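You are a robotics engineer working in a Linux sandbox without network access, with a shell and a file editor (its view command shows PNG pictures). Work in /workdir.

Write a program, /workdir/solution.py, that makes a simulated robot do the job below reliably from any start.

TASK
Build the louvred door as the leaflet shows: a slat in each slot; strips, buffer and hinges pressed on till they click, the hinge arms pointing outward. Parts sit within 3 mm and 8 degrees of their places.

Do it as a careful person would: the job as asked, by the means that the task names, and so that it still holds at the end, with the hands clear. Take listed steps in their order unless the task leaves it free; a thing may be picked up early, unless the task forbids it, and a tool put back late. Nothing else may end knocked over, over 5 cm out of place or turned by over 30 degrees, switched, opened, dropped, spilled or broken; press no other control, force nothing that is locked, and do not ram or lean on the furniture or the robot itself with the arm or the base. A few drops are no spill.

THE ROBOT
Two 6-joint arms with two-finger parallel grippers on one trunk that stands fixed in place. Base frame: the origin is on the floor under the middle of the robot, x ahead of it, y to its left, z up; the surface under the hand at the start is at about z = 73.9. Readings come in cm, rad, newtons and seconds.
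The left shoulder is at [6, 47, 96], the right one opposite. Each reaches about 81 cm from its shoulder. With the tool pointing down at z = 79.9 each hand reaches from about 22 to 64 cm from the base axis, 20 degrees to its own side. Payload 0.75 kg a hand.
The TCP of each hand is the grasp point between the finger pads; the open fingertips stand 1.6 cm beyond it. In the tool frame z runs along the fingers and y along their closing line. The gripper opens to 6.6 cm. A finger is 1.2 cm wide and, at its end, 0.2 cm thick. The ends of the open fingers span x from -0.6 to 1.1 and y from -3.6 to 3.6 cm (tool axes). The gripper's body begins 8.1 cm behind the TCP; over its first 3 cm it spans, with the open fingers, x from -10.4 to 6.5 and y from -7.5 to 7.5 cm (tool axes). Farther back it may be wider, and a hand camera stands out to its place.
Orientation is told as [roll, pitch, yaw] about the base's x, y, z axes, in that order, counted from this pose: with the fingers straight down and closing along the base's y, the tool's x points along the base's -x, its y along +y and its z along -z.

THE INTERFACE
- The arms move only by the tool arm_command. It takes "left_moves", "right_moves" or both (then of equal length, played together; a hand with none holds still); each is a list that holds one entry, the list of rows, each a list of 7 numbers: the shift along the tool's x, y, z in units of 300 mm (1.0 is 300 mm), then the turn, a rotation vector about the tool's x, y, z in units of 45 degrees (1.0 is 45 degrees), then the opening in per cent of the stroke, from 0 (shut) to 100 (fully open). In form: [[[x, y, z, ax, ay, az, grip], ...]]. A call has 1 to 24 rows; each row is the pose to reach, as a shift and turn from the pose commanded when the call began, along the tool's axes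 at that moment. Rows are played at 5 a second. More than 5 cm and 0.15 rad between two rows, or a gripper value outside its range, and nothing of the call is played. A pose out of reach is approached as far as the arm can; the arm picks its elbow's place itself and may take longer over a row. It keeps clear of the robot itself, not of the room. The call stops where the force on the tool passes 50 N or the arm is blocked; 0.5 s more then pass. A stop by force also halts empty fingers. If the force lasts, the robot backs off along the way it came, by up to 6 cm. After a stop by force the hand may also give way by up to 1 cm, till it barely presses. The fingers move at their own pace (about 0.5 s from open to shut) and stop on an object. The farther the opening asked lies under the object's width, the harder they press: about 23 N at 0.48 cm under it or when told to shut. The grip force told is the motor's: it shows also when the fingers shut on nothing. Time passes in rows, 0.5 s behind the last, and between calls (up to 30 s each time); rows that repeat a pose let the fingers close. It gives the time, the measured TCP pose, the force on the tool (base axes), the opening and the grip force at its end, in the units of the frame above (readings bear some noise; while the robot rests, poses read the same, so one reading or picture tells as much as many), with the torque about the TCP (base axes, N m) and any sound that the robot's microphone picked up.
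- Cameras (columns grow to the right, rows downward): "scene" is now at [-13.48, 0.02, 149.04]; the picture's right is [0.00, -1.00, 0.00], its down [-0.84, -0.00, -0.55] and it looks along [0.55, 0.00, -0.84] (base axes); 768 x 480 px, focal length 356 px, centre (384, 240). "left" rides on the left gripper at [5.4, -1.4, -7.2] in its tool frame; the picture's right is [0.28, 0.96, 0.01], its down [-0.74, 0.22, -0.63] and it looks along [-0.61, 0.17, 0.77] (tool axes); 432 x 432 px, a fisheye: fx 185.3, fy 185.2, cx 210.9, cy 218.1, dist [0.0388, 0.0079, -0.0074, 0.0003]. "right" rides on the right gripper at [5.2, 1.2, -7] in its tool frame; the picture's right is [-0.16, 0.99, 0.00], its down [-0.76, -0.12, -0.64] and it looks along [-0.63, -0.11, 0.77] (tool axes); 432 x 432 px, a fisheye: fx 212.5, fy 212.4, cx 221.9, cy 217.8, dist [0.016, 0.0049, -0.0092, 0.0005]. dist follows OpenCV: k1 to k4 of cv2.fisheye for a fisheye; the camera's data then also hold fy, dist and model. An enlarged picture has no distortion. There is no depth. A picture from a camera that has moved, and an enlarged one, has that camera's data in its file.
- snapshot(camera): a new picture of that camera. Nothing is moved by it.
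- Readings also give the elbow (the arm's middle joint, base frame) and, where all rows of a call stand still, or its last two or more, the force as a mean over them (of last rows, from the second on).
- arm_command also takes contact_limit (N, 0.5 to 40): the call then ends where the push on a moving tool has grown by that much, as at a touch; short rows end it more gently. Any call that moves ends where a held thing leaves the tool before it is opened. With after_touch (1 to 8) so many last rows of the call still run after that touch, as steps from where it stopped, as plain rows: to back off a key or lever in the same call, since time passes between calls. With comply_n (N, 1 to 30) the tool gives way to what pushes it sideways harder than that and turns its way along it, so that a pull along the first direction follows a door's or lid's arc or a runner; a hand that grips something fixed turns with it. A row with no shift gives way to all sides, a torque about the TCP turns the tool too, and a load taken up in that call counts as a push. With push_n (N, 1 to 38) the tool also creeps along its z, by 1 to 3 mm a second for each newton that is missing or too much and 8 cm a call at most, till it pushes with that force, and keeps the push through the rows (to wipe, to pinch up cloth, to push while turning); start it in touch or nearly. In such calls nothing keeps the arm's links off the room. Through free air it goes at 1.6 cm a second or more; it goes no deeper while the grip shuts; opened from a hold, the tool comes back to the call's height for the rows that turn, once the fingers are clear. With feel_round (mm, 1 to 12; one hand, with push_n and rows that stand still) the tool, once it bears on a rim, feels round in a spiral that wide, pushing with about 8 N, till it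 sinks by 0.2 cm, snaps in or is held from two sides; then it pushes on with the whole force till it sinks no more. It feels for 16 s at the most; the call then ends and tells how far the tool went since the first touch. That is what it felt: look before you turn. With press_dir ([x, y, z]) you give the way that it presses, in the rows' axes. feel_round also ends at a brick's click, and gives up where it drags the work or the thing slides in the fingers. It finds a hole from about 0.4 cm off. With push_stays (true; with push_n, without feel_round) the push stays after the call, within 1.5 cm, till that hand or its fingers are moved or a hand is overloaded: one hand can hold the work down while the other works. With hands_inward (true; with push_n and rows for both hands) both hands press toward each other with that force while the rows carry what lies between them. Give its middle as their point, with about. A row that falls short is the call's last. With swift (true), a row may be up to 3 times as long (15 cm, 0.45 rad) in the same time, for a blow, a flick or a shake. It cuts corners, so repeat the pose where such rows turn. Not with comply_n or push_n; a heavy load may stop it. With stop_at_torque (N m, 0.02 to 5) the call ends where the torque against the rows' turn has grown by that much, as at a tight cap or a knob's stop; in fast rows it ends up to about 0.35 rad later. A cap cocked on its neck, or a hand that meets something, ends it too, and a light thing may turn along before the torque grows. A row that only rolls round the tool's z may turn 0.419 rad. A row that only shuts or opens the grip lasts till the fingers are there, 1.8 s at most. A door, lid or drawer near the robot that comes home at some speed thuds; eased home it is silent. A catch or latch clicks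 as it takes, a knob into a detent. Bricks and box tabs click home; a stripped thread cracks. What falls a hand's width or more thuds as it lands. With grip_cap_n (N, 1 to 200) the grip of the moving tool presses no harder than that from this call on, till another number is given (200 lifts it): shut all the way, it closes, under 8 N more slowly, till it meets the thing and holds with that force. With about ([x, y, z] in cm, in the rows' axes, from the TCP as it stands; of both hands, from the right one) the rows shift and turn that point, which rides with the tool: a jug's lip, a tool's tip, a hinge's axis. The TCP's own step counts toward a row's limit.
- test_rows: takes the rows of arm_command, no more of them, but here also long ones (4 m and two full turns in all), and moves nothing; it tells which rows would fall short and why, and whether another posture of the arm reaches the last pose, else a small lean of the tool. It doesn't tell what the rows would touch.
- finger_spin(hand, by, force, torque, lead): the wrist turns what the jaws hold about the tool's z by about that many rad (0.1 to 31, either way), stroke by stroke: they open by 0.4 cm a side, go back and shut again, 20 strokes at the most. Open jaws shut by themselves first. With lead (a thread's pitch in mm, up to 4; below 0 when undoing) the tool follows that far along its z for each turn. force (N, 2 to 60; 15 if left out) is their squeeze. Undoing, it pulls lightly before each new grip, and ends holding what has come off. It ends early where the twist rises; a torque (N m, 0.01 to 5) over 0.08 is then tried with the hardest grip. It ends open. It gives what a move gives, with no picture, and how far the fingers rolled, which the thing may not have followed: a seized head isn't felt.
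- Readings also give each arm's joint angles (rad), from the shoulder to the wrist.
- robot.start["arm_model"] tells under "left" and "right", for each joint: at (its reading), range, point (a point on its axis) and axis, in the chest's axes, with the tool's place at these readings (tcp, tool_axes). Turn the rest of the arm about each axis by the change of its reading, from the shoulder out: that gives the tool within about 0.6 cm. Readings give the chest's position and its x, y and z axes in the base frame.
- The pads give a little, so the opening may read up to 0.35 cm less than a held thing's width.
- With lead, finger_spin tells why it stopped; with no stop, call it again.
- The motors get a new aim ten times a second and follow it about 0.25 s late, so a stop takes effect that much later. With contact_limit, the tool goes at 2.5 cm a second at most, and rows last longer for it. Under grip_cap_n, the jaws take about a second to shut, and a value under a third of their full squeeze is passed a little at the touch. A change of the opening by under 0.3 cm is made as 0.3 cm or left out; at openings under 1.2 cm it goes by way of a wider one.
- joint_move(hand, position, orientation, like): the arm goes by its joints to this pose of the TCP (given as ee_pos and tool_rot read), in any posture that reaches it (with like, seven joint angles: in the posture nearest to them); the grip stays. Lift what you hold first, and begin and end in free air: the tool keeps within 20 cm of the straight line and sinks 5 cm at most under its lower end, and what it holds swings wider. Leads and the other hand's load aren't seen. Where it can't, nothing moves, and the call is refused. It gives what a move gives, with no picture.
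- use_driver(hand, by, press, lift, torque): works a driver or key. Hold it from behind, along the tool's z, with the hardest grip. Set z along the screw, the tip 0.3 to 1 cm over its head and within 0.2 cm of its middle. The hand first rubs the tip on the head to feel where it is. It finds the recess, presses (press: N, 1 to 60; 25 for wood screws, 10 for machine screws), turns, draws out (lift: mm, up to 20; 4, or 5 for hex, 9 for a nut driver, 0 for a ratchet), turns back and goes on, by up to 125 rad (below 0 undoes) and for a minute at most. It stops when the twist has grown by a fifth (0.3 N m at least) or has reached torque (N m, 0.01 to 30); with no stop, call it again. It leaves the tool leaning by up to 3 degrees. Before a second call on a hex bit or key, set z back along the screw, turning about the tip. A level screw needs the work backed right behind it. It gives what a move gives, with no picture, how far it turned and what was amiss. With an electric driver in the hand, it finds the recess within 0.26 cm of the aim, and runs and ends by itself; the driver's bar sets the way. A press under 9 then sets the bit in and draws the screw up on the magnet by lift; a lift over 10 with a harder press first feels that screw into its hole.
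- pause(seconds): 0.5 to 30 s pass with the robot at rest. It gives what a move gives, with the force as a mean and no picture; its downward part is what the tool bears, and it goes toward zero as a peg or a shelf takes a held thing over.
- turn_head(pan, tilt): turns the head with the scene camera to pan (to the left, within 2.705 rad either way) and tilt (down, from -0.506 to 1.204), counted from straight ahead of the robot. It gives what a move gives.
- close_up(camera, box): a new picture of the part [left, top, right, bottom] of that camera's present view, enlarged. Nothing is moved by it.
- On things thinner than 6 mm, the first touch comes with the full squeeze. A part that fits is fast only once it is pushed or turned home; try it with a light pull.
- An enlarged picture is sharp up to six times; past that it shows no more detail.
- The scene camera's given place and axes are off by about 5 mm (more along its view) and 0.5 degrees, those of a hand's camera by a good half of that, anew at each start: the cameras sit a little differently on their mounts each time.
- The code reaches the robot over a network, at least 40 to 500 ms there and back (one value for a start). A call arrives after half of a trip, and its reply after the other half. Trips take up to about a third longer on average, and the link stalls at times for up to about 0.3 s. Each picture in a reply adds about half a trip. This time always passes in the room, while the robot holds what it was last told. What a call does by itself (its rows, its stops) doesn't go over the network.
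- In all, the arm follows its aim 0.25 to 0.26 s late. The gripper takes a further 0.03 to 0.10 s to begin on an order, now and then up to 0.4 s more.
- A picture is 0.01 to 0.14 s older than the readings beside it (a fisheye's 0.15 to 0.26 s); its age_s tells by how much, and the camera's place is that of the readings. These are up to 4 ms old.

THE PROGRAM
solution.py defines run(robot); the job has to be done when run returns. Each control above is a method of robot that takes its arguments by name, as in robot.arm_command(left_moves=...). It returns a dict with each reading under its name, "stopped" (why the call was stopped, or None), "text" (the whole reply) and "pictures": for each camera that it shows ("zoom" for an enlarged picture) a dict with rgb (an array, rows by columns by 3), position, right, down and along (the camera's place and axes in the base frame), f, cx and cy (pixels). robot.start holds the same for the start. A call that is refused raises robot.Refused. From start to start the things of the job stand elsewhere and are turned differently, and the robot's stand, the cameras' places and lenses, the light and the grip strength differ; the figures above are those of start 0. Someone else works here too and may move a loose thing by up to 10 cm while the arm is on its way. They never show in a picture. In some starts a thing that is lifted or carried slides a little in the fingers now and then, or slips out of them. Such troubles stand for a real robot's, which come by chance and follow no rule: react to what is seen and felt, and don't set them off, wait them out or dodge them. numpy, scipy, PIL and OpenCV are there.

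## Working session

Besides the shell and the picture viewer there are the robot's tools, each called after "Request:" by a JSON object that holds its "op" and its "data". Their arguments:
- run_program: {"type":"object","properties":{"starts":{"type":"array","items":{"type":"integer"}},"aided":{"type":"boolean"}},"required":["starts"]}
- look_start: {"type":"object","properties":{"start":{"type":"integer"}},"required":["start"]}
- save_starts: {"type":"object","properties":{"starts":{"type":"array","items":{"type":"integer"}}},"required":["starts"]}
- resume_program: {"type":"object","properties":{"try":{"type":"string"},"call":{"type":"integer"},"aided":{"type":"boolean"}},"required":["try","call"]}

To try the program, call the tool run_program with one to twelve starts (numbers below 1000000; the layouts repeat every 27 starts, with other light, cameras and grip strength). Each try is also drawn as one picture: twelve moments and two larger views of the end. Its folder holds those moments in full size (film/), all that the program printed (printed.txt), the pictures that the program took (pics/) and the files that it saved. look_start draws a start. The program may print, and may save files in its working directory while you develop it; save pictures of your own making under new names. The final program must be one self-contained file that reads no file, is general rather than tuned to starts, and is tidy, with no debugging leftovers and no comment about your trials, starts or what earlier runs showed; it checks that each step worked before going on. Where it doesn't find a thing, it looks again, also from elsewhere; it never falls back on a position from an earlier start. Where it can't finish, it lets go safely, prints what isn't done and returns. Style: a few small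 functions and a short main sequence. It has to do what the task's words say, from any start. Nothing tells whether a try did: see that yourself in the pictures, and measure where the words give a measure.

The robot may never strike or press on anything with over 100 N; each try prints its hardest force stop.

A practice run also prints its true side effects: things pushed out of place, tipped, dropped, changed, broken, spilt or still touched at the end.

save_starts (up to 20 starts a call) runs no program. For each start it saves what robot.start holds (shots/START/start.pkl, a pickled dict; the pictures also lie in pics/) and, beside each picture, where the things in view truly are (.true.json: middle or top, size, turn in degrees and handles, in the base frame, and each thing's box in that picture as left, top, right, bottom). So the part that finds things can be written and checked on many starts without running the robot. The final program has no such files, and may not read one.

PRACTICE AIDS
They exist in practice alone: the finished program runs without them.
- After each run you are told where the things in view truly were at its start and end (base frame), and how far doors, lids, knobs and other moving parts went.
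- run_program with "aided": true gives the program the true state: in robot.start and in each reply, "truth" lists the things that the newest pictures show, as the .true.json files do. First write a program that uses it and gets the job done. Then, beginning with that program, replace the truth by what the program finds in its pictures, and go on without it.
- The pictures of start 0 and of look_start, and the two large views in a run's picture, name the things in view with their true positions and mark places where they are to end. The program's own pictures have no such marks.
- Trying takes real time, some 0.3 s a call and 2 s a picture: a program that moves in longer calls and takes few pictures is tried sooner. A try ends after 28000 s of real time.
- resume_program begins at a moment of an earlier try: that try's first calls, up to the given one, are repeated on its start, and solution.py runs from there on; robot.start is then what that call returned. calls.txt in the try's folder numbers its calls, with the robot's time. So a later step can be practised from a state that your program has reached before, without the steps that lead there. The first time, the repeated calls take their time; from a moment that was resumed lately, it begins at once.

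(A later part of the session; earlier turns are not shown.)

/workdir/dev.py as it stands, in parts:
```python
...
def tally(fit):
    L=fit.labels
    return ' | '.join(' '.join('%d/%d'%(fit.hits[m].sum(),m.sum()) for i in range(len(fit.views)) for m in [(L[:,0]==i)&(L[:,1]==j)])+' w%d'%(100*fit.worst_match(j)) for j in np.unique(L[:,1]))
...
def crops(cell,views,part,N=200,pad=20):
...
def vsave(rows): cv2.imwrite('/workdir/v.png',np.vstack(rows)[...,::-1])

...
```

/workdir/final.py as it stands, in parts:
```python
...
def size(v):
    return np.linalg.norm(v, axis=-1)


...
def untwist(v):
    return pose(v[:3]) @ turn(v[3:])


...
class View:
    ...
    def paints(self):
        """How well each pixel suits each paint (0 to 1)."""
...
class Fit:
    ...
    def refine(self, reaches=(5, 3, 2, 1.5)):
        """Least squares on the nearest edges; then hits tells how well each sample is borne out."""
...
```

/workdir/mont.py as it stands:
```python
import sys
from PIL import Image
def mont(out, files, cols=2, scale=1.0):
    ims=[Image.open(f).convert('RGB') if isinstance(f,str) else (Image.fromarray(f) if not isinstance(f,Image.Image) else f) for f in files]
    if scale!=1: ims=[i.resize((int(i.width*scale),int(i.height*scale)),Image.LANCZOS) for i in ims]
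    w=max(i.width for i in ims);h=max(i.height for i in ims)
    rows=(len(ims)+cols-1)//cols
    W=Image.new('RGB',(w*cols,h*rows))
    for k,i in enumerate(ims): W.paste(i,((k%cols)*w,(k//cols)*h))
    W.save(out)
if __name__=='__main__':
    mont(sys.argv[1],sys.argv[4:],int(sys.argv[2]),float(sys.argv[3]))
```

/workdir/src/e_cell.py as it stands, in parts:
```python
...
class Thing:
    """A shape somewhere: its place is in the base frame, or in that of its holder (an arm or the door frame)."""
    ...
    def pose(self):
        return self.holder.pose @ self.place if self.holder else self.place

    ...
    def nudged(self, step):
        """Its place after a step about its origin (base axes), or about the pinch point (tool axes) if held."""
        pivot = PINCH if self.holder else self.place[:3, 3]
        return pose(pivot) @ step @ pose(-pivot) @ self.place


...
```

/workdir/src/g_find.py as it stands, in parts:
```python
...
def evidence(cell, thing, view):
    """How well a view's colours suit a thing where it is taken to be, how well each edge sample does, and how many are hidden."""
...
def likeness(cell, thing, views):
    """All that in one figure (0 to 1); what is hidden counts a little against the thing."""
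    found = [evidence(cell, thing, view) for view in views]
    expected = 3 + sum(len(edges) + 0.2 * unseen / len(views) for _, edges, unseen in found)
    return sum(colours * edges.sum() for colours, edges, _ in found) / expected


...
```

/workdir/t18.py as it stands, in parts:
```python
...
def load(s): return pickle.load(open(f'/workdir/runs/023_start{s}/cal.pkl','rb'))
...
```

```bash
cd /workdir && ls runs/033_start91 | tail -50; cat dev.py; cat crop.py
```

```text
f0699_seated.jpg
f0710_about.jpg
f0718_about.jpg
f0726_survey.jpg
f0734_about.jpg
f0742_about.jpg
f0750_about.jpg
f0761_about.jpg
f0771_about.jpg
f0779_about.jpg
f0787_about.jpg
f0796_about.jpg
f0804_about.jpg
f0812_about.jpg
f0821_about.jpg
f0832_about.jpg
f0841_about.jpg
f0850_about.jpg
f0861_about.jpg
f0870_about.jpg
f0878_about.jpg
f0887_about.jpg
f0895_about.jpg
film
film.png
k0710_about.pkl
k0718_about.pkl
k0734_about.pkl
k0742_about.pkl
k0750_about.pkl
k0761_about.pkl
k0771_about.pkl
k0779_about.pkl
k0787_about.pkl
k0796_about.pkl
k0804_about.pkl
k0812_about.pkl
k0821_about.pkl
k0832_about.pkl
k0841_about.pkl
k0850_about.pkl
k0861_about.pkl
k0870_about.pkl
k0878_about.pkl
k0887_about.pkl
k0895_about.pkl
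log.txt
pics
printed.txt
solution.py
import sys,pickle,time,glob,json,os
os.environ['OPENBLAS_NUM_THREADS']='1'
sys.path.insert(0,'/workdir')
for _f in sorted(glob.glob('/workdir/src/*.py')): exec(compile(open(_f).read(),_f,'exec'))
from mont import mont
np.set_printoptions(precision=3,suppress=True,linewidth=170)
def draw(view,scene,k=2,crop=None,pad=25,cols=((255,0,0),(0,255,0),(255,0,255),(0,255,255),(255,255,0))):
    im=cv2.resize(view.rgb,None,fx=k,fy=k,interpolation=cv2.INTER_CUBIC); box=None
    for j,(sh,T) in enumerate(scene):
        if not len(sh.samples): continue
        P,al,_=view.edges(sh,T,scene)
        if not len(P): continue
        uv,n=view.place(T,P,al)
        for p in (uv+.5)*k-.5: cv2.circle(im,(int(p[0]*16),int(p[1]*16)),12,cols[j%5],-1,cv2.LINE_AA,4)
        if crop==j: box=(np.r_[uv.min(0)-pad,uv.max(0)+pad].clip(0)*k).astype(int)
    return im if box is None else im[box[1]:box[3],box[0]:box[2]]
def scaled(s): return np.diag([s,s,s,1.])
def rectify(view,T,xs,ys,res=40,grid=1.0):
    gx,gy=np.meshgrid(np.arange(xs[0],xs[1],1/res),np.arange(ys[1],ys[0],-1/res))
    im=view.read(view.rgb,view.project(apply(T,np.dstack([gx,gy,0*gx])))).copy()
    if grid:
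        for x in np.arange(np.ceil(xs[0]),xs[1],grid):
            u=int(round((x-xs[0])*res)); cv2.putText(im,'%g'%x,(u-5,12),0,.38,(255,0,0),1)
            for y in np.arange(np.ceil(ys[0]),ys[1],grid):
                v=int(round((ys[1]-y)*res)); cv2.drawMarker(im,(u,v),(255,0,0),cv2.MARKER_CROSS,4)
                if x==np.ceil(xs[0]): cv2.putText(im,'%g'%y,(0,v-2),0,.38,(255,0,0),1)
    return im
def data(s): return pickle.load(open(glob.glob(f'/workdir/runs/00[789]_start{s}/data.pkl')[0],'rb'))
def true_scale(D):
    t=[t for t in D['truth'] if t['name']=='door frame'][0]; return (t['size'][0]+t['size'][1])/57.6,t['foot_top_z'][0]
LIMIT=[2600]; LOG=[sys.stdout]; CALLS=[0]
def log(*a): print('%4d'%CALLS[0],*[round(float(v),2) if isinstance(v,(float,np.floating)) else v for v in a],flush=True,file=LOG[0])
_n=[0]
def show(fit,tag,k=2):
    ims=[draw(v,sc,k if v.dist is not None else 1.8) for v,sc in zip(fit.views,fit.scenes(fit.x))]
    _n[0]+=1; h=max(i.shape[0] for i in ims)
    cv2.imwrite(f'f{CALLS[0]:04d}_{tag}.jpg',np.hstack([np.pad(i,((0,h-i.shape[0]),(0,0),(0,0))) for i in ims])[...,::-1])
def truth_of(tr,name): return [t for t in tr if t['name']==name]
def _gs(v): return {k:x for k,x in v.__dict__.items() if k not in('tone','door','paints','segments','_distances')}
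def _ss(v,d): v.__dict__.update(d,door=np.zeros(d['size'][::-1],bool),_distances=None,tone=cv2.GaussianBlur(np.log(d['rgb'].astype(np.float32)+40),(0,0),.8))
View.__getstate__,View.__setstate__=_gs,_ss
Controls.__getstate__=lambda c:dict(clicked=False,gains=getattr(c,"gains",dict.fromkeys(("scene","left","right"),1.)))
def save_cell(cell,name): pickle.dump(cell,open(name,'wb'))
def load_cell(robot,name):
    cell=pickle.load(open(name,'rb')); cell.robot.robot=robot
    return cell
KEEP={'bad','about'}
def keep(cell,tag,*a): cell.truth=getattr(getattr(cell.robot,'robot',None),'scene_truth',None); tag in KEEP and save_cell((cell,*a),f'k{CALLS[0]:04d}_{tag}.pkl')
def tally(fit):
    L=fit.labels
    return ' | '.join(' '.join('%d/%d'%(fit.hits[m].sum(),m.sum()) for i in range(len(fit.views)) for m in [(L[:,0]==i)&(L[:,1]==j)])+' w%d'%(100*fit.worst_match(j)) for j in np.unique(L[:,1]))
def aided_start(robot):
    cell=Cell(robot)
    for arm in cell.arms: park(cell,arm)
    robot.turn_head(pan=0,tilt=0.88)
    r=robot.snapshot(camera='scene'); cell.overview=View(r['pictures']['scene']); cell.truth=r['truth']
    t=truth_of(r['truth'],'door frame')[0]; k=cell.scale=(t['size'][0]+t['size'][1])/57.6
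    log('true',t,k)
    cell.frame=Thing('frame',FRAME.scaled(k),shift(*t['centre'][:2],t['foot_top_z'][0]+3.4*k)@turn(Z*t['yaw']*DEG))
    cell.fixtures.append(Thing(Shape(1).box((66,80),(-30,30),(74,102)),pose()))
    calibrate(cell); cell.fixtures.pop()
    return cell
def truth_parts(cell,tr):
    k=cell.scale; K=cell.kinds; out=[]
    sl=np.array([t['centre'] for t in truth_of(tr,'louvre slat')]); rack=truth_of(tr,'slat rack') or [dict(yaw=np.arctan2(*(sl[-1]-sl[0])[1::-1])/DEG)]
    for t in tr:
        C=pose(t['centre']);Yw=turn(Z*t['yaw']*DEG)
        if t['name']=='louvre slat': out.append(Thing(K['slat'].shape,C@turn(Z*rack[0]['yaw']*DEG),K['slat']))
        if t['name']=='cover strip': out.append(Thing(K['strip'].shape,C@Yw@turn(Z*np.pi/2)@shift(z=-.8*k),K['strip']))
        if t['name']=='door hinge': out.append(Thing(K['hinge'].shape,C@Yw@turn(-X*min(t['tilt'],38)*DEG)@shift(0,-1.73*k,-.88*k),K['hinge']))
        if t['name']=='door buffer': out.append(Thing(K['buffer'].shape,C@Yw@turn(X*np.pi/2)@shift(z=-.35*k),K['buffer']))
        if t['name'] in('hinge holder','slat rack'):
            a,b,c=np.array(t['size'])/2
            if t['tilt'] in range(45,135): a,c=c,a
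            cell.fixtures.append(Thing(Shape().box((-a,a),(-b,b),(-c,c)),C@Yw))
    return out
class Dummy:
    def __init__(s,start): s.start=start
def offline_cell(s):
    cell=Cell(Dummy(pickle.load(open(f'/workdir/shots/{s}/start.pkl','rb'))))
    tr=json.load(open(glob.glob(f'/workdir/shots/{s}/pics/*scene.true.json')[0]))['things']
    t=truth_of(tr,'door frame')[0]; k=cell.scale=(t['size'][0]+t['size'][1])/57.6; cell.table=t['foot_top_z'][0]
    cell.frame=Thing('frame',FRAME.scaled(k),shift(*t['centre'][:2],t['foot_top_z'][0]+3.4*k)@turn(Z*t['yaw']*DEG))
    for a in cell.arms: a.read=a.ik(shift(24,54*a.side,110)@TOOL_DOWN)
    cell.kinds=kinds_of_kit(k); cell.parts=truth_parts(cell,tr); cell.truth=tr
    return cell
def gname(kind,j):
    g=kind.grasps[0,j]; p=apply(g,PINCH); z=g[:3,2]
    return 'w%.1f at %s z%s x%s'%(kind.widths[j],p.round(1),z.round(1),g[:3,0].round(1))
TRACE=[]
def trace(arm):
    r=arm.reply; n=arm.name
    TRACE.append((n,arm.command.copy(),arm.read.copy(),r.get(n+'_mean force',r[n+'_contact_force']),r[n+'_moment'],r['clock']))
    extra=[l for l in r['text'].split('\n') if not l.startswith(('left_','right_','left joints','right joints','clock','chest','head','stops so far'))]
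    if extra: log('   TEXT',extra,[k for k in r if not k.startswith(('left','right','st','text','c','head','truth','pic'))])
def force(arm): return np.array(arm.reply.get(arm.name+'_mean force',arm.reply[arm.name+'_contact_force']))
def true_in_frame(cell,name):
    tr=cell.robot.snapshot(camera='scene')['truth']; t=truth_of(tr,'door frame')[0]; k=cell.scale
    F=shift(*t['centre'][:2],t['foot_top_z'][0]+3.4*k)@turn(Z*t['yaw']*DEG)
    log('TRUE frame',t['centre'],t['yaw'],[(p.round(1).tolist(),u['tilt']) for u in truth_of(tr,name) for p in [apply(inv(F),np.array(u['centre']))/k] if abs(p[0])<17 and abs(p[1])<13])
class Fake:
    """offline robot: zooms are put together from stored pictures"""
    def __init__(s,D,pics=None):
        s.D=D; s.start=D['start']; s.n=0
        s.pics=pics if pics is not None else D['tiles']+[p[1] if isinstance(p,tuple) else p for p in D['parts']]
    def snapshot(s,camera): return {'pictures':{'scene':s.D['scene']}}
    def close_up(s,camera,box):
        s.n+=1; p=dict(s.D['scene']); k=768/(box[2]-box[0])
        p.update(f=p['f']*k,cx=(p['cx']-box[0])*k,cy=(p['cy']-box[1])*k)
        u,v=np.meshgrid(np.arange(768)+.5,np.arange(480)+.5); x,y=(u-p['cx'])/p['f'],(v-p['cy'])/p['f']; out=None
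        for q in [s.D['scene']]+sorted(s.pics,key=lambda q:q['f']):
            U,V=(x*q['f']+q['cx']-.5).astype(np.float32),(y*q['f']+q['cy']-.5).astype(np.float32); h,w=q['rgb'].shape[:2]
            a=(np.minimum(np.minimum(U,w-1-U),np.minimum(V,h-1-V))/12).clip(0,1)[...,None]
            if out is not None and not a.any(): continue
            src=q['rgb'] if q['f']<1.3*p['f'] else cv2.GaussianBlur(q['rgb'],(0,0),.4*q['f']/p['f'])
            im=cv2.remap(src,U,V,cv2.INTER_CUBIC,borderMode=cv2.BORDER_REPLICATE).astype(np.float32)
            out=im if out is None else out*(1-a)+im*a
        p['rgb']=out.astype(np.uint8); return {'pictures':{'zoom':p}}
TN=dict(frame='door frame',racked='louvre slat',slat='louvre slat',strip='cover strip',hinge='door hinge',buffer='door buffer',holder='hinge holder')
def fake_cell(s):
    D=data(s); cell=Cell(Fake(D)); cell.truth=D['truth']
    for a in cell.arms: a.read=a.ik(shift(24,54*a.side,110)@TOOL_DOWN)
    o=cell.overview=View(D['scene']); k,z=cell.scale,cell.table=true_scale(D); t=truth_of(D['truth'],'door frame')[0]
    F=shift(*t['centre'][:2],z+3.4*k)@turn(Z*t['yaw']*DEG); cell.frame=Thing('frame',FRAME.scaled(k),F); v=cell.zoom(apply(F,FRAME.skin*1.2))
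    fix=lambda x:o.told@untwist(x)@inv(o.told)
    f=Fit([v],lambda x:[[(cell.frame.shape,inv(fix(x)@v.told)@F)]],SCENE_CAMERA_ERROR).search().refine()
    cell.camera_fix=fix(f.x); o.eye=cell.camera_fix@o.told
    return cell

def show_things(cell,views,tag,things=None):
    views=views if isinstance(views,list) else [views]; ims=[]
    for v in views:
        ims.append(draw(v,[(t.shape if things is None or t in things else t.bulk,inv(v.eye)@t.pose) for t in cell.things()],1 if v.size[0]>800 else 2 if v.dist is not None else 1.8))
    _n[0]+=1; h=max(i.shape[0] for i in ims)
    cv2.imwrite(f'f{CALLS[0]:04d}_{tag}.jpg',np.hstack([np.pad(i,((0,h-i.shape[0]),(0,0),(0,0))) for i in ims])[...,::-1])
def failed(cell,e):
    log('FAILED',e); str(e)!='dropped' and print(CALLS[0],'F',str(e)[4:44])
    if cell.robot.robot.truth: log('   truth',[(t['name'][-6:],t['centre'],t['yaw'],t['tilt']) for t in cell.robot.robot.truth if t['name'] in TN.values()])
class Counting:
    def __init__(s,robot): s.r=robot; s.start=robot.start; s.Refused=robot.Refused; s.truth=s.scene_truth=s.pending=None
    def __getattr__(s,n):
        def call(**k):
            if CALLS[0]==LIMIT[0]: LIMIT[0]=0; raise Lost('too many calls')
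            CALLS[0]+=1; r=getattr(s.r,n)(**k)
            if r.get('truth') and r.get('pictures'): s.truth=r['truth']
            if r.get('truth') and k=={'camera':'scene'}: s.scene_truth=r['truth']; s.pending and log('   NOW',[(t['centre'],t['yaw'],t['tilt']) for t in r['truth'] if t['name']==TN[s.pending] and not (s.pending=='slat' and t['tilt'] in (54,55,56,89,90,91,124,125,126))]); s.pending=None
            return r
        return call
def checkpoint(cell,name): save_cell(cell,f'cell{CALLS[0]}.pkl'); log('=====',name,len(cell.held_by(cell.frame)))
def dev_run(robot,resume=None,call=0,count=13):
    robot=Counting(robot); LOG[0]=open('log.txt','w'); t=time.time(); CALLS[0]=call
    if not resume: run(robot)
    else:
        cell=load_cell(robot,f'/workdir/runs/{resume}/cell{call}.pkl'); cell.mishaps=0
        try:
            for name,seat in seats(cell.scale)[len(cell.held_by(cell.frame)):][:count]: mount(cell,name,seat)
        except Lost as e: print('LOST',e); log('LOST',e)
        clear_hands(cell); report(cell)
    print('real %d cpu %d'%(time.time()-t,time.process_time()))
def crops(cell,views,part,N=200,pad=20):
    row=[]
    for v in views:
        uv=v.pixels(part.skin); c=(uv.min(0)+uv.max(0))/2; h=np.ptp(uv,axis=0).max()/2*1.25+pad; k=N/(2*h)
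        M=np.array([[k,0,N/2-k*c[0]],[0,k,N/2-k*c[1]]]); im=cv2.warpAffine(v.rgb,M,(N,N),flags=cv2.INTER_CUBIC); im2=im.copy()
        sc=[(t.shape,inv(v.eye)@t.pose) for t in cell.things()+[part]]+[(s,inv(v.eye)@T) for s,T in v.bodies]
        P,al,_=v.edges(part.shape,inv(v.eye)@part.pose,sc)
        if len(P):
            for p in v.place(inv(v.eye)@part.pose,P,al)[0]@M[:,:2].T+M[:,2]: cv2.circle(im2,(int(p[0]*16),int(p[1]*16)),8,(255,0,0),-1,cv2.LINE_AA,4)
        row+=[im,im2]
    return np.hstack(row+[np.zeros_like(im)]*(6-len(row)))
def vsave(rows): cv2.imwrite('/workdir/v.png',np.vstack(rows)[...,::-1])

def with_drops(robot,which=None):
    """opens the fingers once for some of the seats, on a random move"""
    rng=np.random.default_rng(int(abs(sum(robot.start['left_ee_pos'])*1e4))+SEED[0]); play=Arm.play; cells=[]; cp=checkpoint
    plan={i:int(rng.choice([0,0,1,1,2,3])) for i in (which or [rng.integers(0,4),rng.integers(4,8),rng.integers(8,10),rng.integers(10,12),12])}
    def check(cell,name): cells[:]=[cell]; cp(cell,name)
    def dropping(arm,path,pace=1.0,free=True):
        cell=cells and cells[0]; held=cell and cell.held_by(arm); i=cell and len(cell.held_by(cell.frame))
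        if held and i in plan:
            plan[i]-=1
            if plan[i]<0:
                del plan[i]; u=rng.uniform(.3,1)*len(path); k=int(u); P=[arm.q]+list(path)
                play(arm,P[1:k+1]+[P[k]+(u-k)*(P[k+1]-P[k])],pace); log('DROP',held[0].name,held[0].pose[:3,3]); print(CALLS[0],'DROP',held[0].name,held[0].pose[:3,3].round())
                arm.grip(min(arm.width+1.5,STROKE)); arm.grip(0); cell.robot.robot.pending=held[0].name; raise Failed('dropped')
        play(arm,path,pace,free)
    Arm.play=dropping; globals()['checkpoint']=check
SEED=[0]

def with_near_drops(robot):
    """tries has_landed on empty seats, and opens the fingers near some seats"""
    rng=np.random.default_rng(int(abs(sum(robot.start['left_ee_pos'])*1e4))+SEED[0]); play=Arm.play; cells=[]; cp=checkpoint
    plan={i:int(rng.integers(0,5)) for i in [rng.integers(0,4),rng.integers(4,8),rng.integers(8,10),rng.integers(10,12),12]}
    def check(cell,name):
        cells[:]=[cell]; cp(cell,name); i=len(cell.held_by(cell.frame)); seat=seats(cell.scale)[i][1]
        if i in (0,4,7,8,9,10,12):
            cell.mishaps=1; r=has_landed(cell,Thing(name,cell.kinds[name].shape,cell.frame.pose@seat),seat); log('EMPTY',name,r); r and print('FALSE LANDED',name); park(cell,*cell.arms)
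    def dropping(arm,path,pace=1.0,free=True):
        cell=cells and cells[0]; held=cell and cell.held_by(arm); i=cell and len(cell.held_by(cell.frame))
        if held and i in plan and size((held[0].pose-cell.frame.pose@seats(cell.scale)[i][1])[:3,3])<7.5:
            plan[i]-=1
            if plan[i]<0:
                del plan[i]; log('DROP',held[0].name,held[0].pose[:3,3]); print(CALLS[0],'DROP',held[0].name)
                arm.grip(min(arm.width+1.,STROKE)); arm.grip(0); cell.robot.robot.pending=held[0].name; raise Failed('dropped')
        play(arm,path,pace,free)
    Arm.play=dropping; globals()['checkpoint']=check

def pic(run,name):
    p=json.load(open(f'/workdir/runs/{run}/pics/{name}.json')); p['rgb']=cv2.imread(f'/workdir/runs/{run}/pics/{name}.png')[...,::-1].copy(); return p
def first_pano(run):
    """a cell as it is at the first panorama of a run, and that panorama"""
    cell=Cell(Dummy(pickle.load(open('/workdir/shots/0/start.pkl','rb'))))
    for a in cell.arms: a.read=a.ik(shift(24,54*a.side,110)@TOOL_DOWN)
    names=[os.path.basename(f)[:-4] for f in sorted(glob.glob(f'/workdir/runs/{run}/pics/0[01][0-9]_*.png'))]
    sc=[n for n in names if n.endswith('scene') and n[:3]!='000'][0]; t=[pic(run,n) for n in names if n.endswith('zoom')][:6]
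    cell.overview=cell.scene_view(pic(run,sc))
    return cell,cell.scene_view({**t[0],'rgb':np.vstack([np.hstack([p['rgb'] for p in t[i:i+3]]) for i in (0,3)])})
"""crop.py RUN tagfile... : crops round the drawn part in kept pickles"""
from dev import *
rows=[]
for f in sys.argv[2:]:
    cell,views,loose=pickle.load(open(glob.glob(f'runs/{sys.argv[1]}/k{f}*.pkl')[0],'rb')); part=next(iter(loose)); row=[]
    for v in views:
        uv=v.pixels(part.skin); c=(uv.min(0)+uv.max(0))/2; h=np.ptp(uv,axis=0).max()/2*1.25+20; N=200; k=N/(2*h)
        M=np.array([[k,0,N/2-k*c[0]],[0,k,N/2-k*c[1]]]); im=cv2.warpAffine(v.rgb,M,(N,N),flags=cv2.INTER_CUBIC); im2=im.copy()
        sc=[(t.shape,inv(v.eye)@t.pose) for t in cell.things()]+[(s,inv(v.eye)@T) for s,T in v.bodies]
        P,al,_=v.edges(part.shape,inv(v.eye)@part.pose,sc)
        if len(P):
            for p in v.place(inv(v.eye)@part.pose,P,al)[0]@M[:,:2].T+M[:,2]: cv2.circle(im2,(int(p[0]*16),int(p[1]*16)),8,(255,0,0),-1,cv2.LINE_AA,4)
        row+=[im,im2]
    rows.append(np.hstack(row+[np.zeros_like(im)]*(6-len(row))))
cv2.imwrite('v.png',np.vstack(rows)[...,::-1])
```

```bash
cd /workdir && cat > t52.py <<'E'
from dev import *
rows=[]
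for f in sys.argv[2:]:
    cell,views,name,area,lead=pickle.load(open(glob.glob(f'runs/{sys.argv[1]}/k{f}*.pkl')[0],'rb'))
    print(cell.robot.gains,[v.bench for v in views])
    ims=[cv2.resize(v.rgb,(int(v.size[0]*380/v.size[1]),380)) for v in views]
    rows.append(np.hstack(ims))
    ims=[cv2.resize((v.paints['white'][...,None].repeat(3,2)*255).astype(np.uint8),(int(v.size[0]*380/v.size[1]),380)) for v in views]
    rows.append(np.hstack(ims))
vsave(rows)
E
python t52.py 033_start91 0710
```

```text
{'scene': array([1.   , 1.038, 1.063]), 'right': array([1.03 , 1.   , 1.034]), 'left': array([1.   , 1.093, 1.141])} [array([5.397, 5.181, 5.084], dtype=float32), array([5.397, 5.181, 5.084], dtype=float32), array([5.267, 5.079, 4.968], dtype=float32)]
```

View /workdir/v.png

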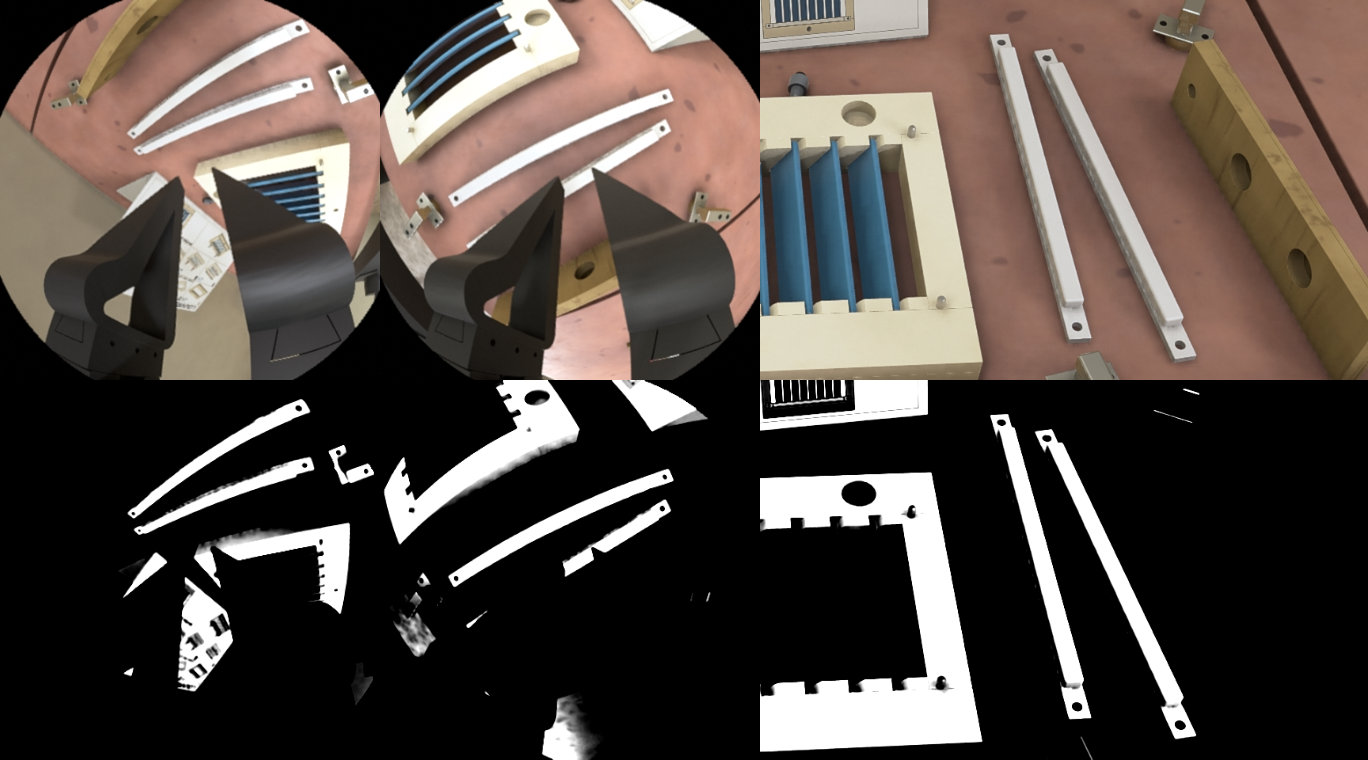

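```bash
cd /workdir && cat > t53.py <<'E'
from dev import *
rows=[]
for f in sys.argv[2:]:
    cell,views,name,area,lead=pickle.load(open(glob.glob(f'runs/{sys.argv[1]}/k{f}*.pkl')[0],'rb'))
    kind=cell.kinds[name]
    t=Thing(name,kind.shape,lead)
    fit=cell.fit({t:CLOSE_PLAY},views,live=False).refine()
    t.place=t.nudged(untwist(fit.x))
    print(f,t.pose[:3,3],t.pose[:3,2],likeness(cell,t,views),tally(fit))
    for v in views:
        c,e,u=evidence(cell,t,v); print('   colours %.2f edges %.2f n %d hidden %d'%(c,e.mean(),len(e),u))
    rows.append(crops(cell,views,t,N=230))
vsave(rows)
E
python t53.py 033_start91 0710 0718 0734; cat src/e_cell.py
```

```text
0710 [ 49.247 -22.838  74.712] [0.003 0.009 1.   ] 0.5133481585163909 112/315 204/290 233/327 w36
   colours 0.31 edges 0.42 n 315 hidden 0
   colours 1.00 edges 0.85 n 290 hidden 0
   colours 0.70 edges 0.85 n 327 hidden 0
0718 [ 47.847 -28.561  74.11 ] [-0.008  0.027  1.   ] 0.4117353090710228 195/316 24/196 303/327 w15
   colours 0.40 edges 0.73 n 316 hidden 0
   colours 0.42 edges 0.55 n 196 hidden 0
   colours 0.68 edges 0.94 n 327 hidden 0
0734 [ 49.76  -23.082  74.022] [-0.006  0.02   1.   ] 0.41195996465719237 135/235 22/245 255/327 w11
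   colours 0.45 edges 0.74 n 235 hidden 0
   colours 0.34 edges 0.43 n 239 hidden 0
   colours 0.76 edges 0.87 n 327 hidden 0
# ---------------------------------------------------------------- what is where

TABLE_HEIGHT = 73.9
WORK_AREA = np.array([(17, -66), (82, 66)])
SCENE_CAMERA_ERROR = np.array([0.5, 0.5, 0.9, 0.009, 0.009, 0.009])
MOUNT_ERROR = np.array([0.4, 0.4, 0.2, 0.005, 0.005, 0.005])
FRAME_PLAY = np.array([0.2, 0.2, 0.05, 0.002, 0.002, 0.01])
TOOL_DOWN = turn(Y * np.pi)


class Thing:
    """A shape somewhere: its place is in the base frame, or in that of its holder (an arm or the door frame)."""

    def __init__(self, name, shape, place):
        self.name, self.shape, self.bulk, self.place = name, shape, shape.scaled(1, False), place
        self.kind = self.holder = self.grasp = self.width = None
        self.doubtful = False

    @property
    def pose(self):
        return self.holder.pose @ self.place if self.holder else self.place

    @property
    def skin(self):
        return apply(self.pose, self.shape.skin)

    def taken(self, arm, grasp, width):
        self.name, self.holder, self.place, self.grasp, self.width = self.kind.name, arm, inv(grasp), grasp, width

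    def nudged(self, step):
        """Its place after a step about its origin (base axes), or about the pinch point (tool axes) if held."""
        pivot = PINCH if self.holder else self.place[:3, 3]
        return pose(pivot) @ step @ pose(-pivot) @ self.place


def scene_of(things):
    return [(thing.bulk, thing.pose) for thing in things]


class Cell:
    """The robot and all that it knows of the bench."""

    def __init__(self, robot):
        self.robot = Controls(robot)
        self.arms = [Arm(self.robot, "left"), Arm(self.robot, "right")]
        self.scale, self.table, self.camera_fix = 1.0, TABLE_HEIGHT, np.eye(4)
        self.overview, self.frame, self.kinds, self.parts, self.fixtures = None, None, {}, [], []
        self.leads, self.mishaps = [], 0
        trunk = Shape(1).box((-40, 18), (-65, 65), (77, 84.3))
        for arm in self.arms:
            trunk.box((-12, 15), arm.shoulder[1] + np.array([-9, 9]), (84, 99))
        self.trunk = Thing("trunk", trunk, pose())

    def other(self, arm):
        return self.arms[arm is self.arms[0]]

    def things(self):
        return [self.trunk] + [self.frame] * bool(self.frame) + self.parts + self.fixtures

    def held_by(self, *holders):
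        return [part for part in self.parts if part.holder in holders]

    def bodies(self, *arms):
        """The grippers, then the links."""
        return ([(gripper_shape(round(arm.width, 1)), arm.hand) for arm in arms]
                + [(LINK, T) for arm in arms for T in arm.links(arm.q)[1:3]])

    def hand_view(self, arm):
        view = arm.view()
        view.bodies = self.bodies(*self.arms)
        return view

    def close_up(self, left, top, width):
        return self.robot.picture("scene", [round(v) for v in (left, top, left + width, top + width / 1.6)])

    def scene_view(self, picture):
        view = View(picture)
        view.eye, view.bodies = self.camera_fix @ view.told, self.bodies(*self.arms)
        view.bench = (self.overview or view).bench
        return view

    def zoom(self, points):
        """An enlarged scene picture that holds these points."""
        uv = self.overview.pixels(points)
        half = np.array([1.6, 1]) * np.clip((np.ptp(uv, axis=0) / [1.6, 1]).max() / 2 + 4, 40, 240)
        middle = np.clip((uv.min(0) + uv.max(0)) / 2, half, self.overview.size - half)
        return self.scene_view(self.close_up(*middle - half, 2 * half[0]))

    def panorama(self):
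        """The whole work area, put together from enlarged scene pictures."""
        uv = self.overview.pixels(rectangle(*WORK_AREA.T, self.table))
        width = 8 * min(np.ceil(np.ptp(uv[:, 0]) / 24), self.overview.size[0] // 24)
        whole = np.array([3 * width, 2 * width / 1.6])
        left, top = np.round(np.clip((uv.min(0) + uv.max(0) - whole) / 2 - [0, 25], 0, self.overview.size - whole))
        tiles = [[self.close_up(left + i * width, top + j * width / 1.6, width) for i in range(3)] for j in range(2)]
        return self.scene_view({**tiles[0][0], "rgb": np.vstack([np.hstack([t["rgb"] for t in row]) for row in tiles])})

    def fit(self, loose, views, live=True):
        """A fit of the loose things, each with its sigma. Live views show the hands as they are now, and fit them too."""
        def scenes(x):
            steps = [untwist(v) for v in x.reshape(-1, 6)]
            hands = {arm: T @ step for (arm, T), step in zip(wrists.items(), steps[len(loose):])}
            world = [(thing.shape, hands.get(thing.holder, np.eye(4)) @ thing.nudged(step))
                     for thing, step in zip(loose, steps)]
            world += [(gripper_shape(round(arm.width, 1)), T) for arm, T in hands.items()] + still
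            backs = [inv(hands[view.arm] @ view.arm.mount if view.arm in hands else view.eye) for view in views]
            return [[(shape, back @ T) for shape, T in world + view.bodies[len(hands):]] for view, back in zip(views, backs)]

        wrists = {arm: arm.fk(arm.q) for arm in self.arms if live}
        still = scene_of(thing for thing in self.things() if thing not in loose)
        return Fit(views, scenes, np.concatenate([*loose.values()] + [HAND_PLAY] * len(wrists)))

    def accept(self, loose, fit):
        steps = [untwist(v) for v in fit.x.reshape(-1, 6)]
        for thing, step in zip(loose, steps):
            thing.place = thing.nudged(step)
        for arm, step in zip(self.arms, steps[len(loose):]):
            arm.trim = step

    def varied(self, costs):
        """Costs with a share of chance that grows with each mishap, so that another way is tried."""
        return costs + RANDOM.exponential(2 * self.mishaps, np.shape(costs)[-1])

    def room(self, arm, shape, poses, but=()):
        """The room that a shape moved by this arm has at each of these poses."""
        others = scene_of(thing for thing in self.things() if thing.holder is not arm and thing not in but)
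        points = apply(poses, shape.skin)
        least = points[..., 2].min(1) - min([self.table] + [thing.skin[:, 2].min() for thing in but])
        for other, T in others + self.bodies(self.other(arm)):
            corners = apply(T, other.skin)
            near = np.maximum(points.min(1) - corners.max(0), corners.min(0) - points.max(1)).max(1) < least.clip(0, 8)
            if near.any():
                least[near] = np.minimum(least[near], gap(other, shape, inv(T) @ poses[near]))
        return least

    def hand_room(self, arm, hands):
        """The same for the gripper as it is, with what it holds, and for the forearm."""
        forearms = np.array([arm.links(q)[2] for q in arm.ik(hands)]).reshape(-1, 4, 4)
        moved = [(gripper_shape(round(arm.width, 1)), hands), (LINK, forearms)]
        moved += [(part.bulk, hands @ part.place) for part in self.held_by(arm)]
        return np.min([self.room(arm, shape, poses) for shape, poses in moved], 0)


def travel(cell, arm, goal):
    """Takes the hand to a pose on a way through free air, by detours where it needs them."""
    def raised(q, by, chance=0.0):
        q = q + np.array([0, -1, 0.3, 0, 0.5, 0]) * by + RANDOM.normal(0, chance, 6)
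        return np.clip(q, *(JOINT_RANGE + arm.offset + [[0.03], [-0.03]]))

    def lack(path):
        legs = [np.linspace(a, b, int(np.abs(b - a).max() / 0.07) + 2) for a, b in zip([start] + path, path)]
        hands = np.array([arm.fk(q) for q in np.concatenate(legs)])
        room = cell.hand_room(arm, hands)
        wanted = [room[i] - 0.3 + 0.2 * size(hands[:, :3, 3] - hands[i, :3, 3]) for i in (0, -1)]
        return max(0, np.max(np.min(wanted, 0).clip(None, 4) - room))

    start, end = arm.q, arm.ik(goal)
    ways = [[end]] + [[raised(start, a), raised(end, b), end] for a, b in ((0, 0.15), (0.15, 0), (0.15, 0.15), (0.3, 0.3))]
    for _ in range(250):
        out, home = (raised(q, RANDOM.uniform(0, 0.2), RANDOM.choice([0, 0.15])) for q in (start, end))
        ways.append([out, raised((start + end) / 2, 0.3, 0.3), home, end])
    tried = []
    for path in ways:
        tried.append(lack(path))
        if min(tried) <= max(0, len(tried) - 25) / 150:
            log("   way", len(tried), min(tried)) if len(tried) > 25 else None
            return arm.play(ways[np.argmin(tried)])
    raise Failed(f"the {arm.name} arm has no free way")


def park(cell, *arms):
    for arm in arms:
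        goal = shift(24, 54 * arm.side, 110) @ TOOL_DOWN
        if size(arm.ik(goal) - arm.q) > 0.2:
            travel(cell, arm, goal)


def vantages(cell, arm, point, distance, tilt=0.35, count=300):
    """Hand poses in free air from which the hand's camera sees a point."""
    hands = []
    for _ in range(count):
        R = turn([*RANDOM.normal(0, tilt, 2), 0]) @ turn(Z * RANDOM.uniform(-np.pi, np.pi)) @ TOOL_DOWN
        ray = unit(np.array([RANDOM.uniform(-0.45, 0), RANDOM.uniform(-0.3, 0.3), 1]))
        hands.append(pose(point) @ R @ pose(-arm.mount[:3, 3] - ray * distance * RANDOM.uniform(1, 1.5)))
    hands = np.array(hands)
    hands = hands[arm.margin(hands) > 0.12]
    return hands[cell.hand_room(arm, hands) > 5]


def tour(cell, arm):
    """Pictures of the frame from postures that differ much, and the joint angles of each."""
    hands, views, postures = vantages(cell, arm, cell.frame.pose[:3, 3] + 6 * arm.side * Y, 20), [], []
    for _ in range(min(6, len(hands))):
        apart = np.min([size(arm.ik(hands) - q) for q in postures] + [np.full(len(hands), 1.3)], 0)
        travel(cell, arm, hands[np.argmax(apart - 0.2 * size(arm.ik(hands) - arm.q))])
        views.append(arm.view())
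        postures.append(arm.read)
    park(cell, arm)
    return views, postures


def find_mount(arm, views):
    """Finds how the hand's camera sits, from the outline of the open fingers."""
    def fit_from(first):
        return Fit(views, lambda x: [[(fingers, inv(first @ untwist(x)))]] * len(views), MOUNT_ERROR).search().refine()

    fingers, firsts = gripper_shape(STROKE, False), [arm.mount @ shift(z=z) for z in np.linspace(-1.6, 1.6, 9)]
    fit, first = max(((fit_from(first), first) for first in firsts), key=lambda pair: pair[0].match(0))
    log("mount", fit.match(0), twist(inv(arm.mount) @ first @ untwist(fit.x)))
    arm.mount = first @ untwist(fit.x)


def calibrate(cell):
    """Finds the joints' offsets, the scene camera's true place and the kit's size from views of the frame."""
    def frame_at(x):
        return pose(x[18:21]) @ cell.frame.place @ turn(Z * x[21]) @ scaling(cell.scale + x[22])

    def camera_fix(x):
        return cell.overview.told @ untwist(x[12:18]) @ inv(cell.overview.told)

    def learn(view, read=None):
        def scenes(step):
            x, arm = mean + step[:23], view.arm
            if not arm:
                return [[(FRAME, inv(camera_fix(x) @ view.told) @ frame_at(x))]]
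            hand = arm.fk(read + x[6 * cell.arms.index(arm):][:6]) @ untwist(step[23:])
            return [[(FRAME, inv(hand @ arm.mount) @ frame_at(x)), (gripper_shape(STROKE), inv(arm.mount))]]

        fit = Fit([view], scenes, block_diag(spread, np.diag(HAND_PLAY ** 2))).search().refine()
        log("learn", view.arm and view.arm.name, fit.match(0), len(fit.hits))
        if fit.match(0) > 0.55:
            mean[:], spread[:] = mean + fit.x[:23], fit.spread[:23, :23]
        return fit.match(0)

    mean = np.zeros(23)
    spread = np.diag(np.r_[JOINT_OFFSET, JOINT_OFFSET, SCENE_CAMERA_ERROR, 1.5, 1.2, 1.2, 0.015, 0.025] ** 2)
    before = learn(cell.zoom(cell.frame.skin))
    tours = [tour(cell, arm) for arm in cell.arms]
    if learn(cell.zoom(cell.frame.skin)) < max(0.55, 0.85 * before):
        raise Failed("the door frame has been moved")
    for arm, (views, postures) in zip(cell.arms, tours):
        find_mount(arm, views[::2])
        if sum(learn(*shot) > 0.55 for shot in zip(views, postures)) < 4:
            raise Failed(f"the {arm.name} camera does not make out the door frame")
    cell.arms[0].offset, cell.arms[1].offset = mean[:6], mean[6:12]
    cell.camera_fix, place = camera_fix(mean), frame_at(mean)
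    cell.overview.eye = cell.camera_fix @ cell.overview.told
    cell.scale += mean[22]
    cell.frame = Thing("frame", FRAME.scaled(cell.scale), place @ scaling(1 / cell.scale))
    cell.table = place[2, 3] - FRAME_HEIGHT * cell.scale
    log("calibrated", mean, cell.scale, cell.table, twist(cell.frame.place))
```

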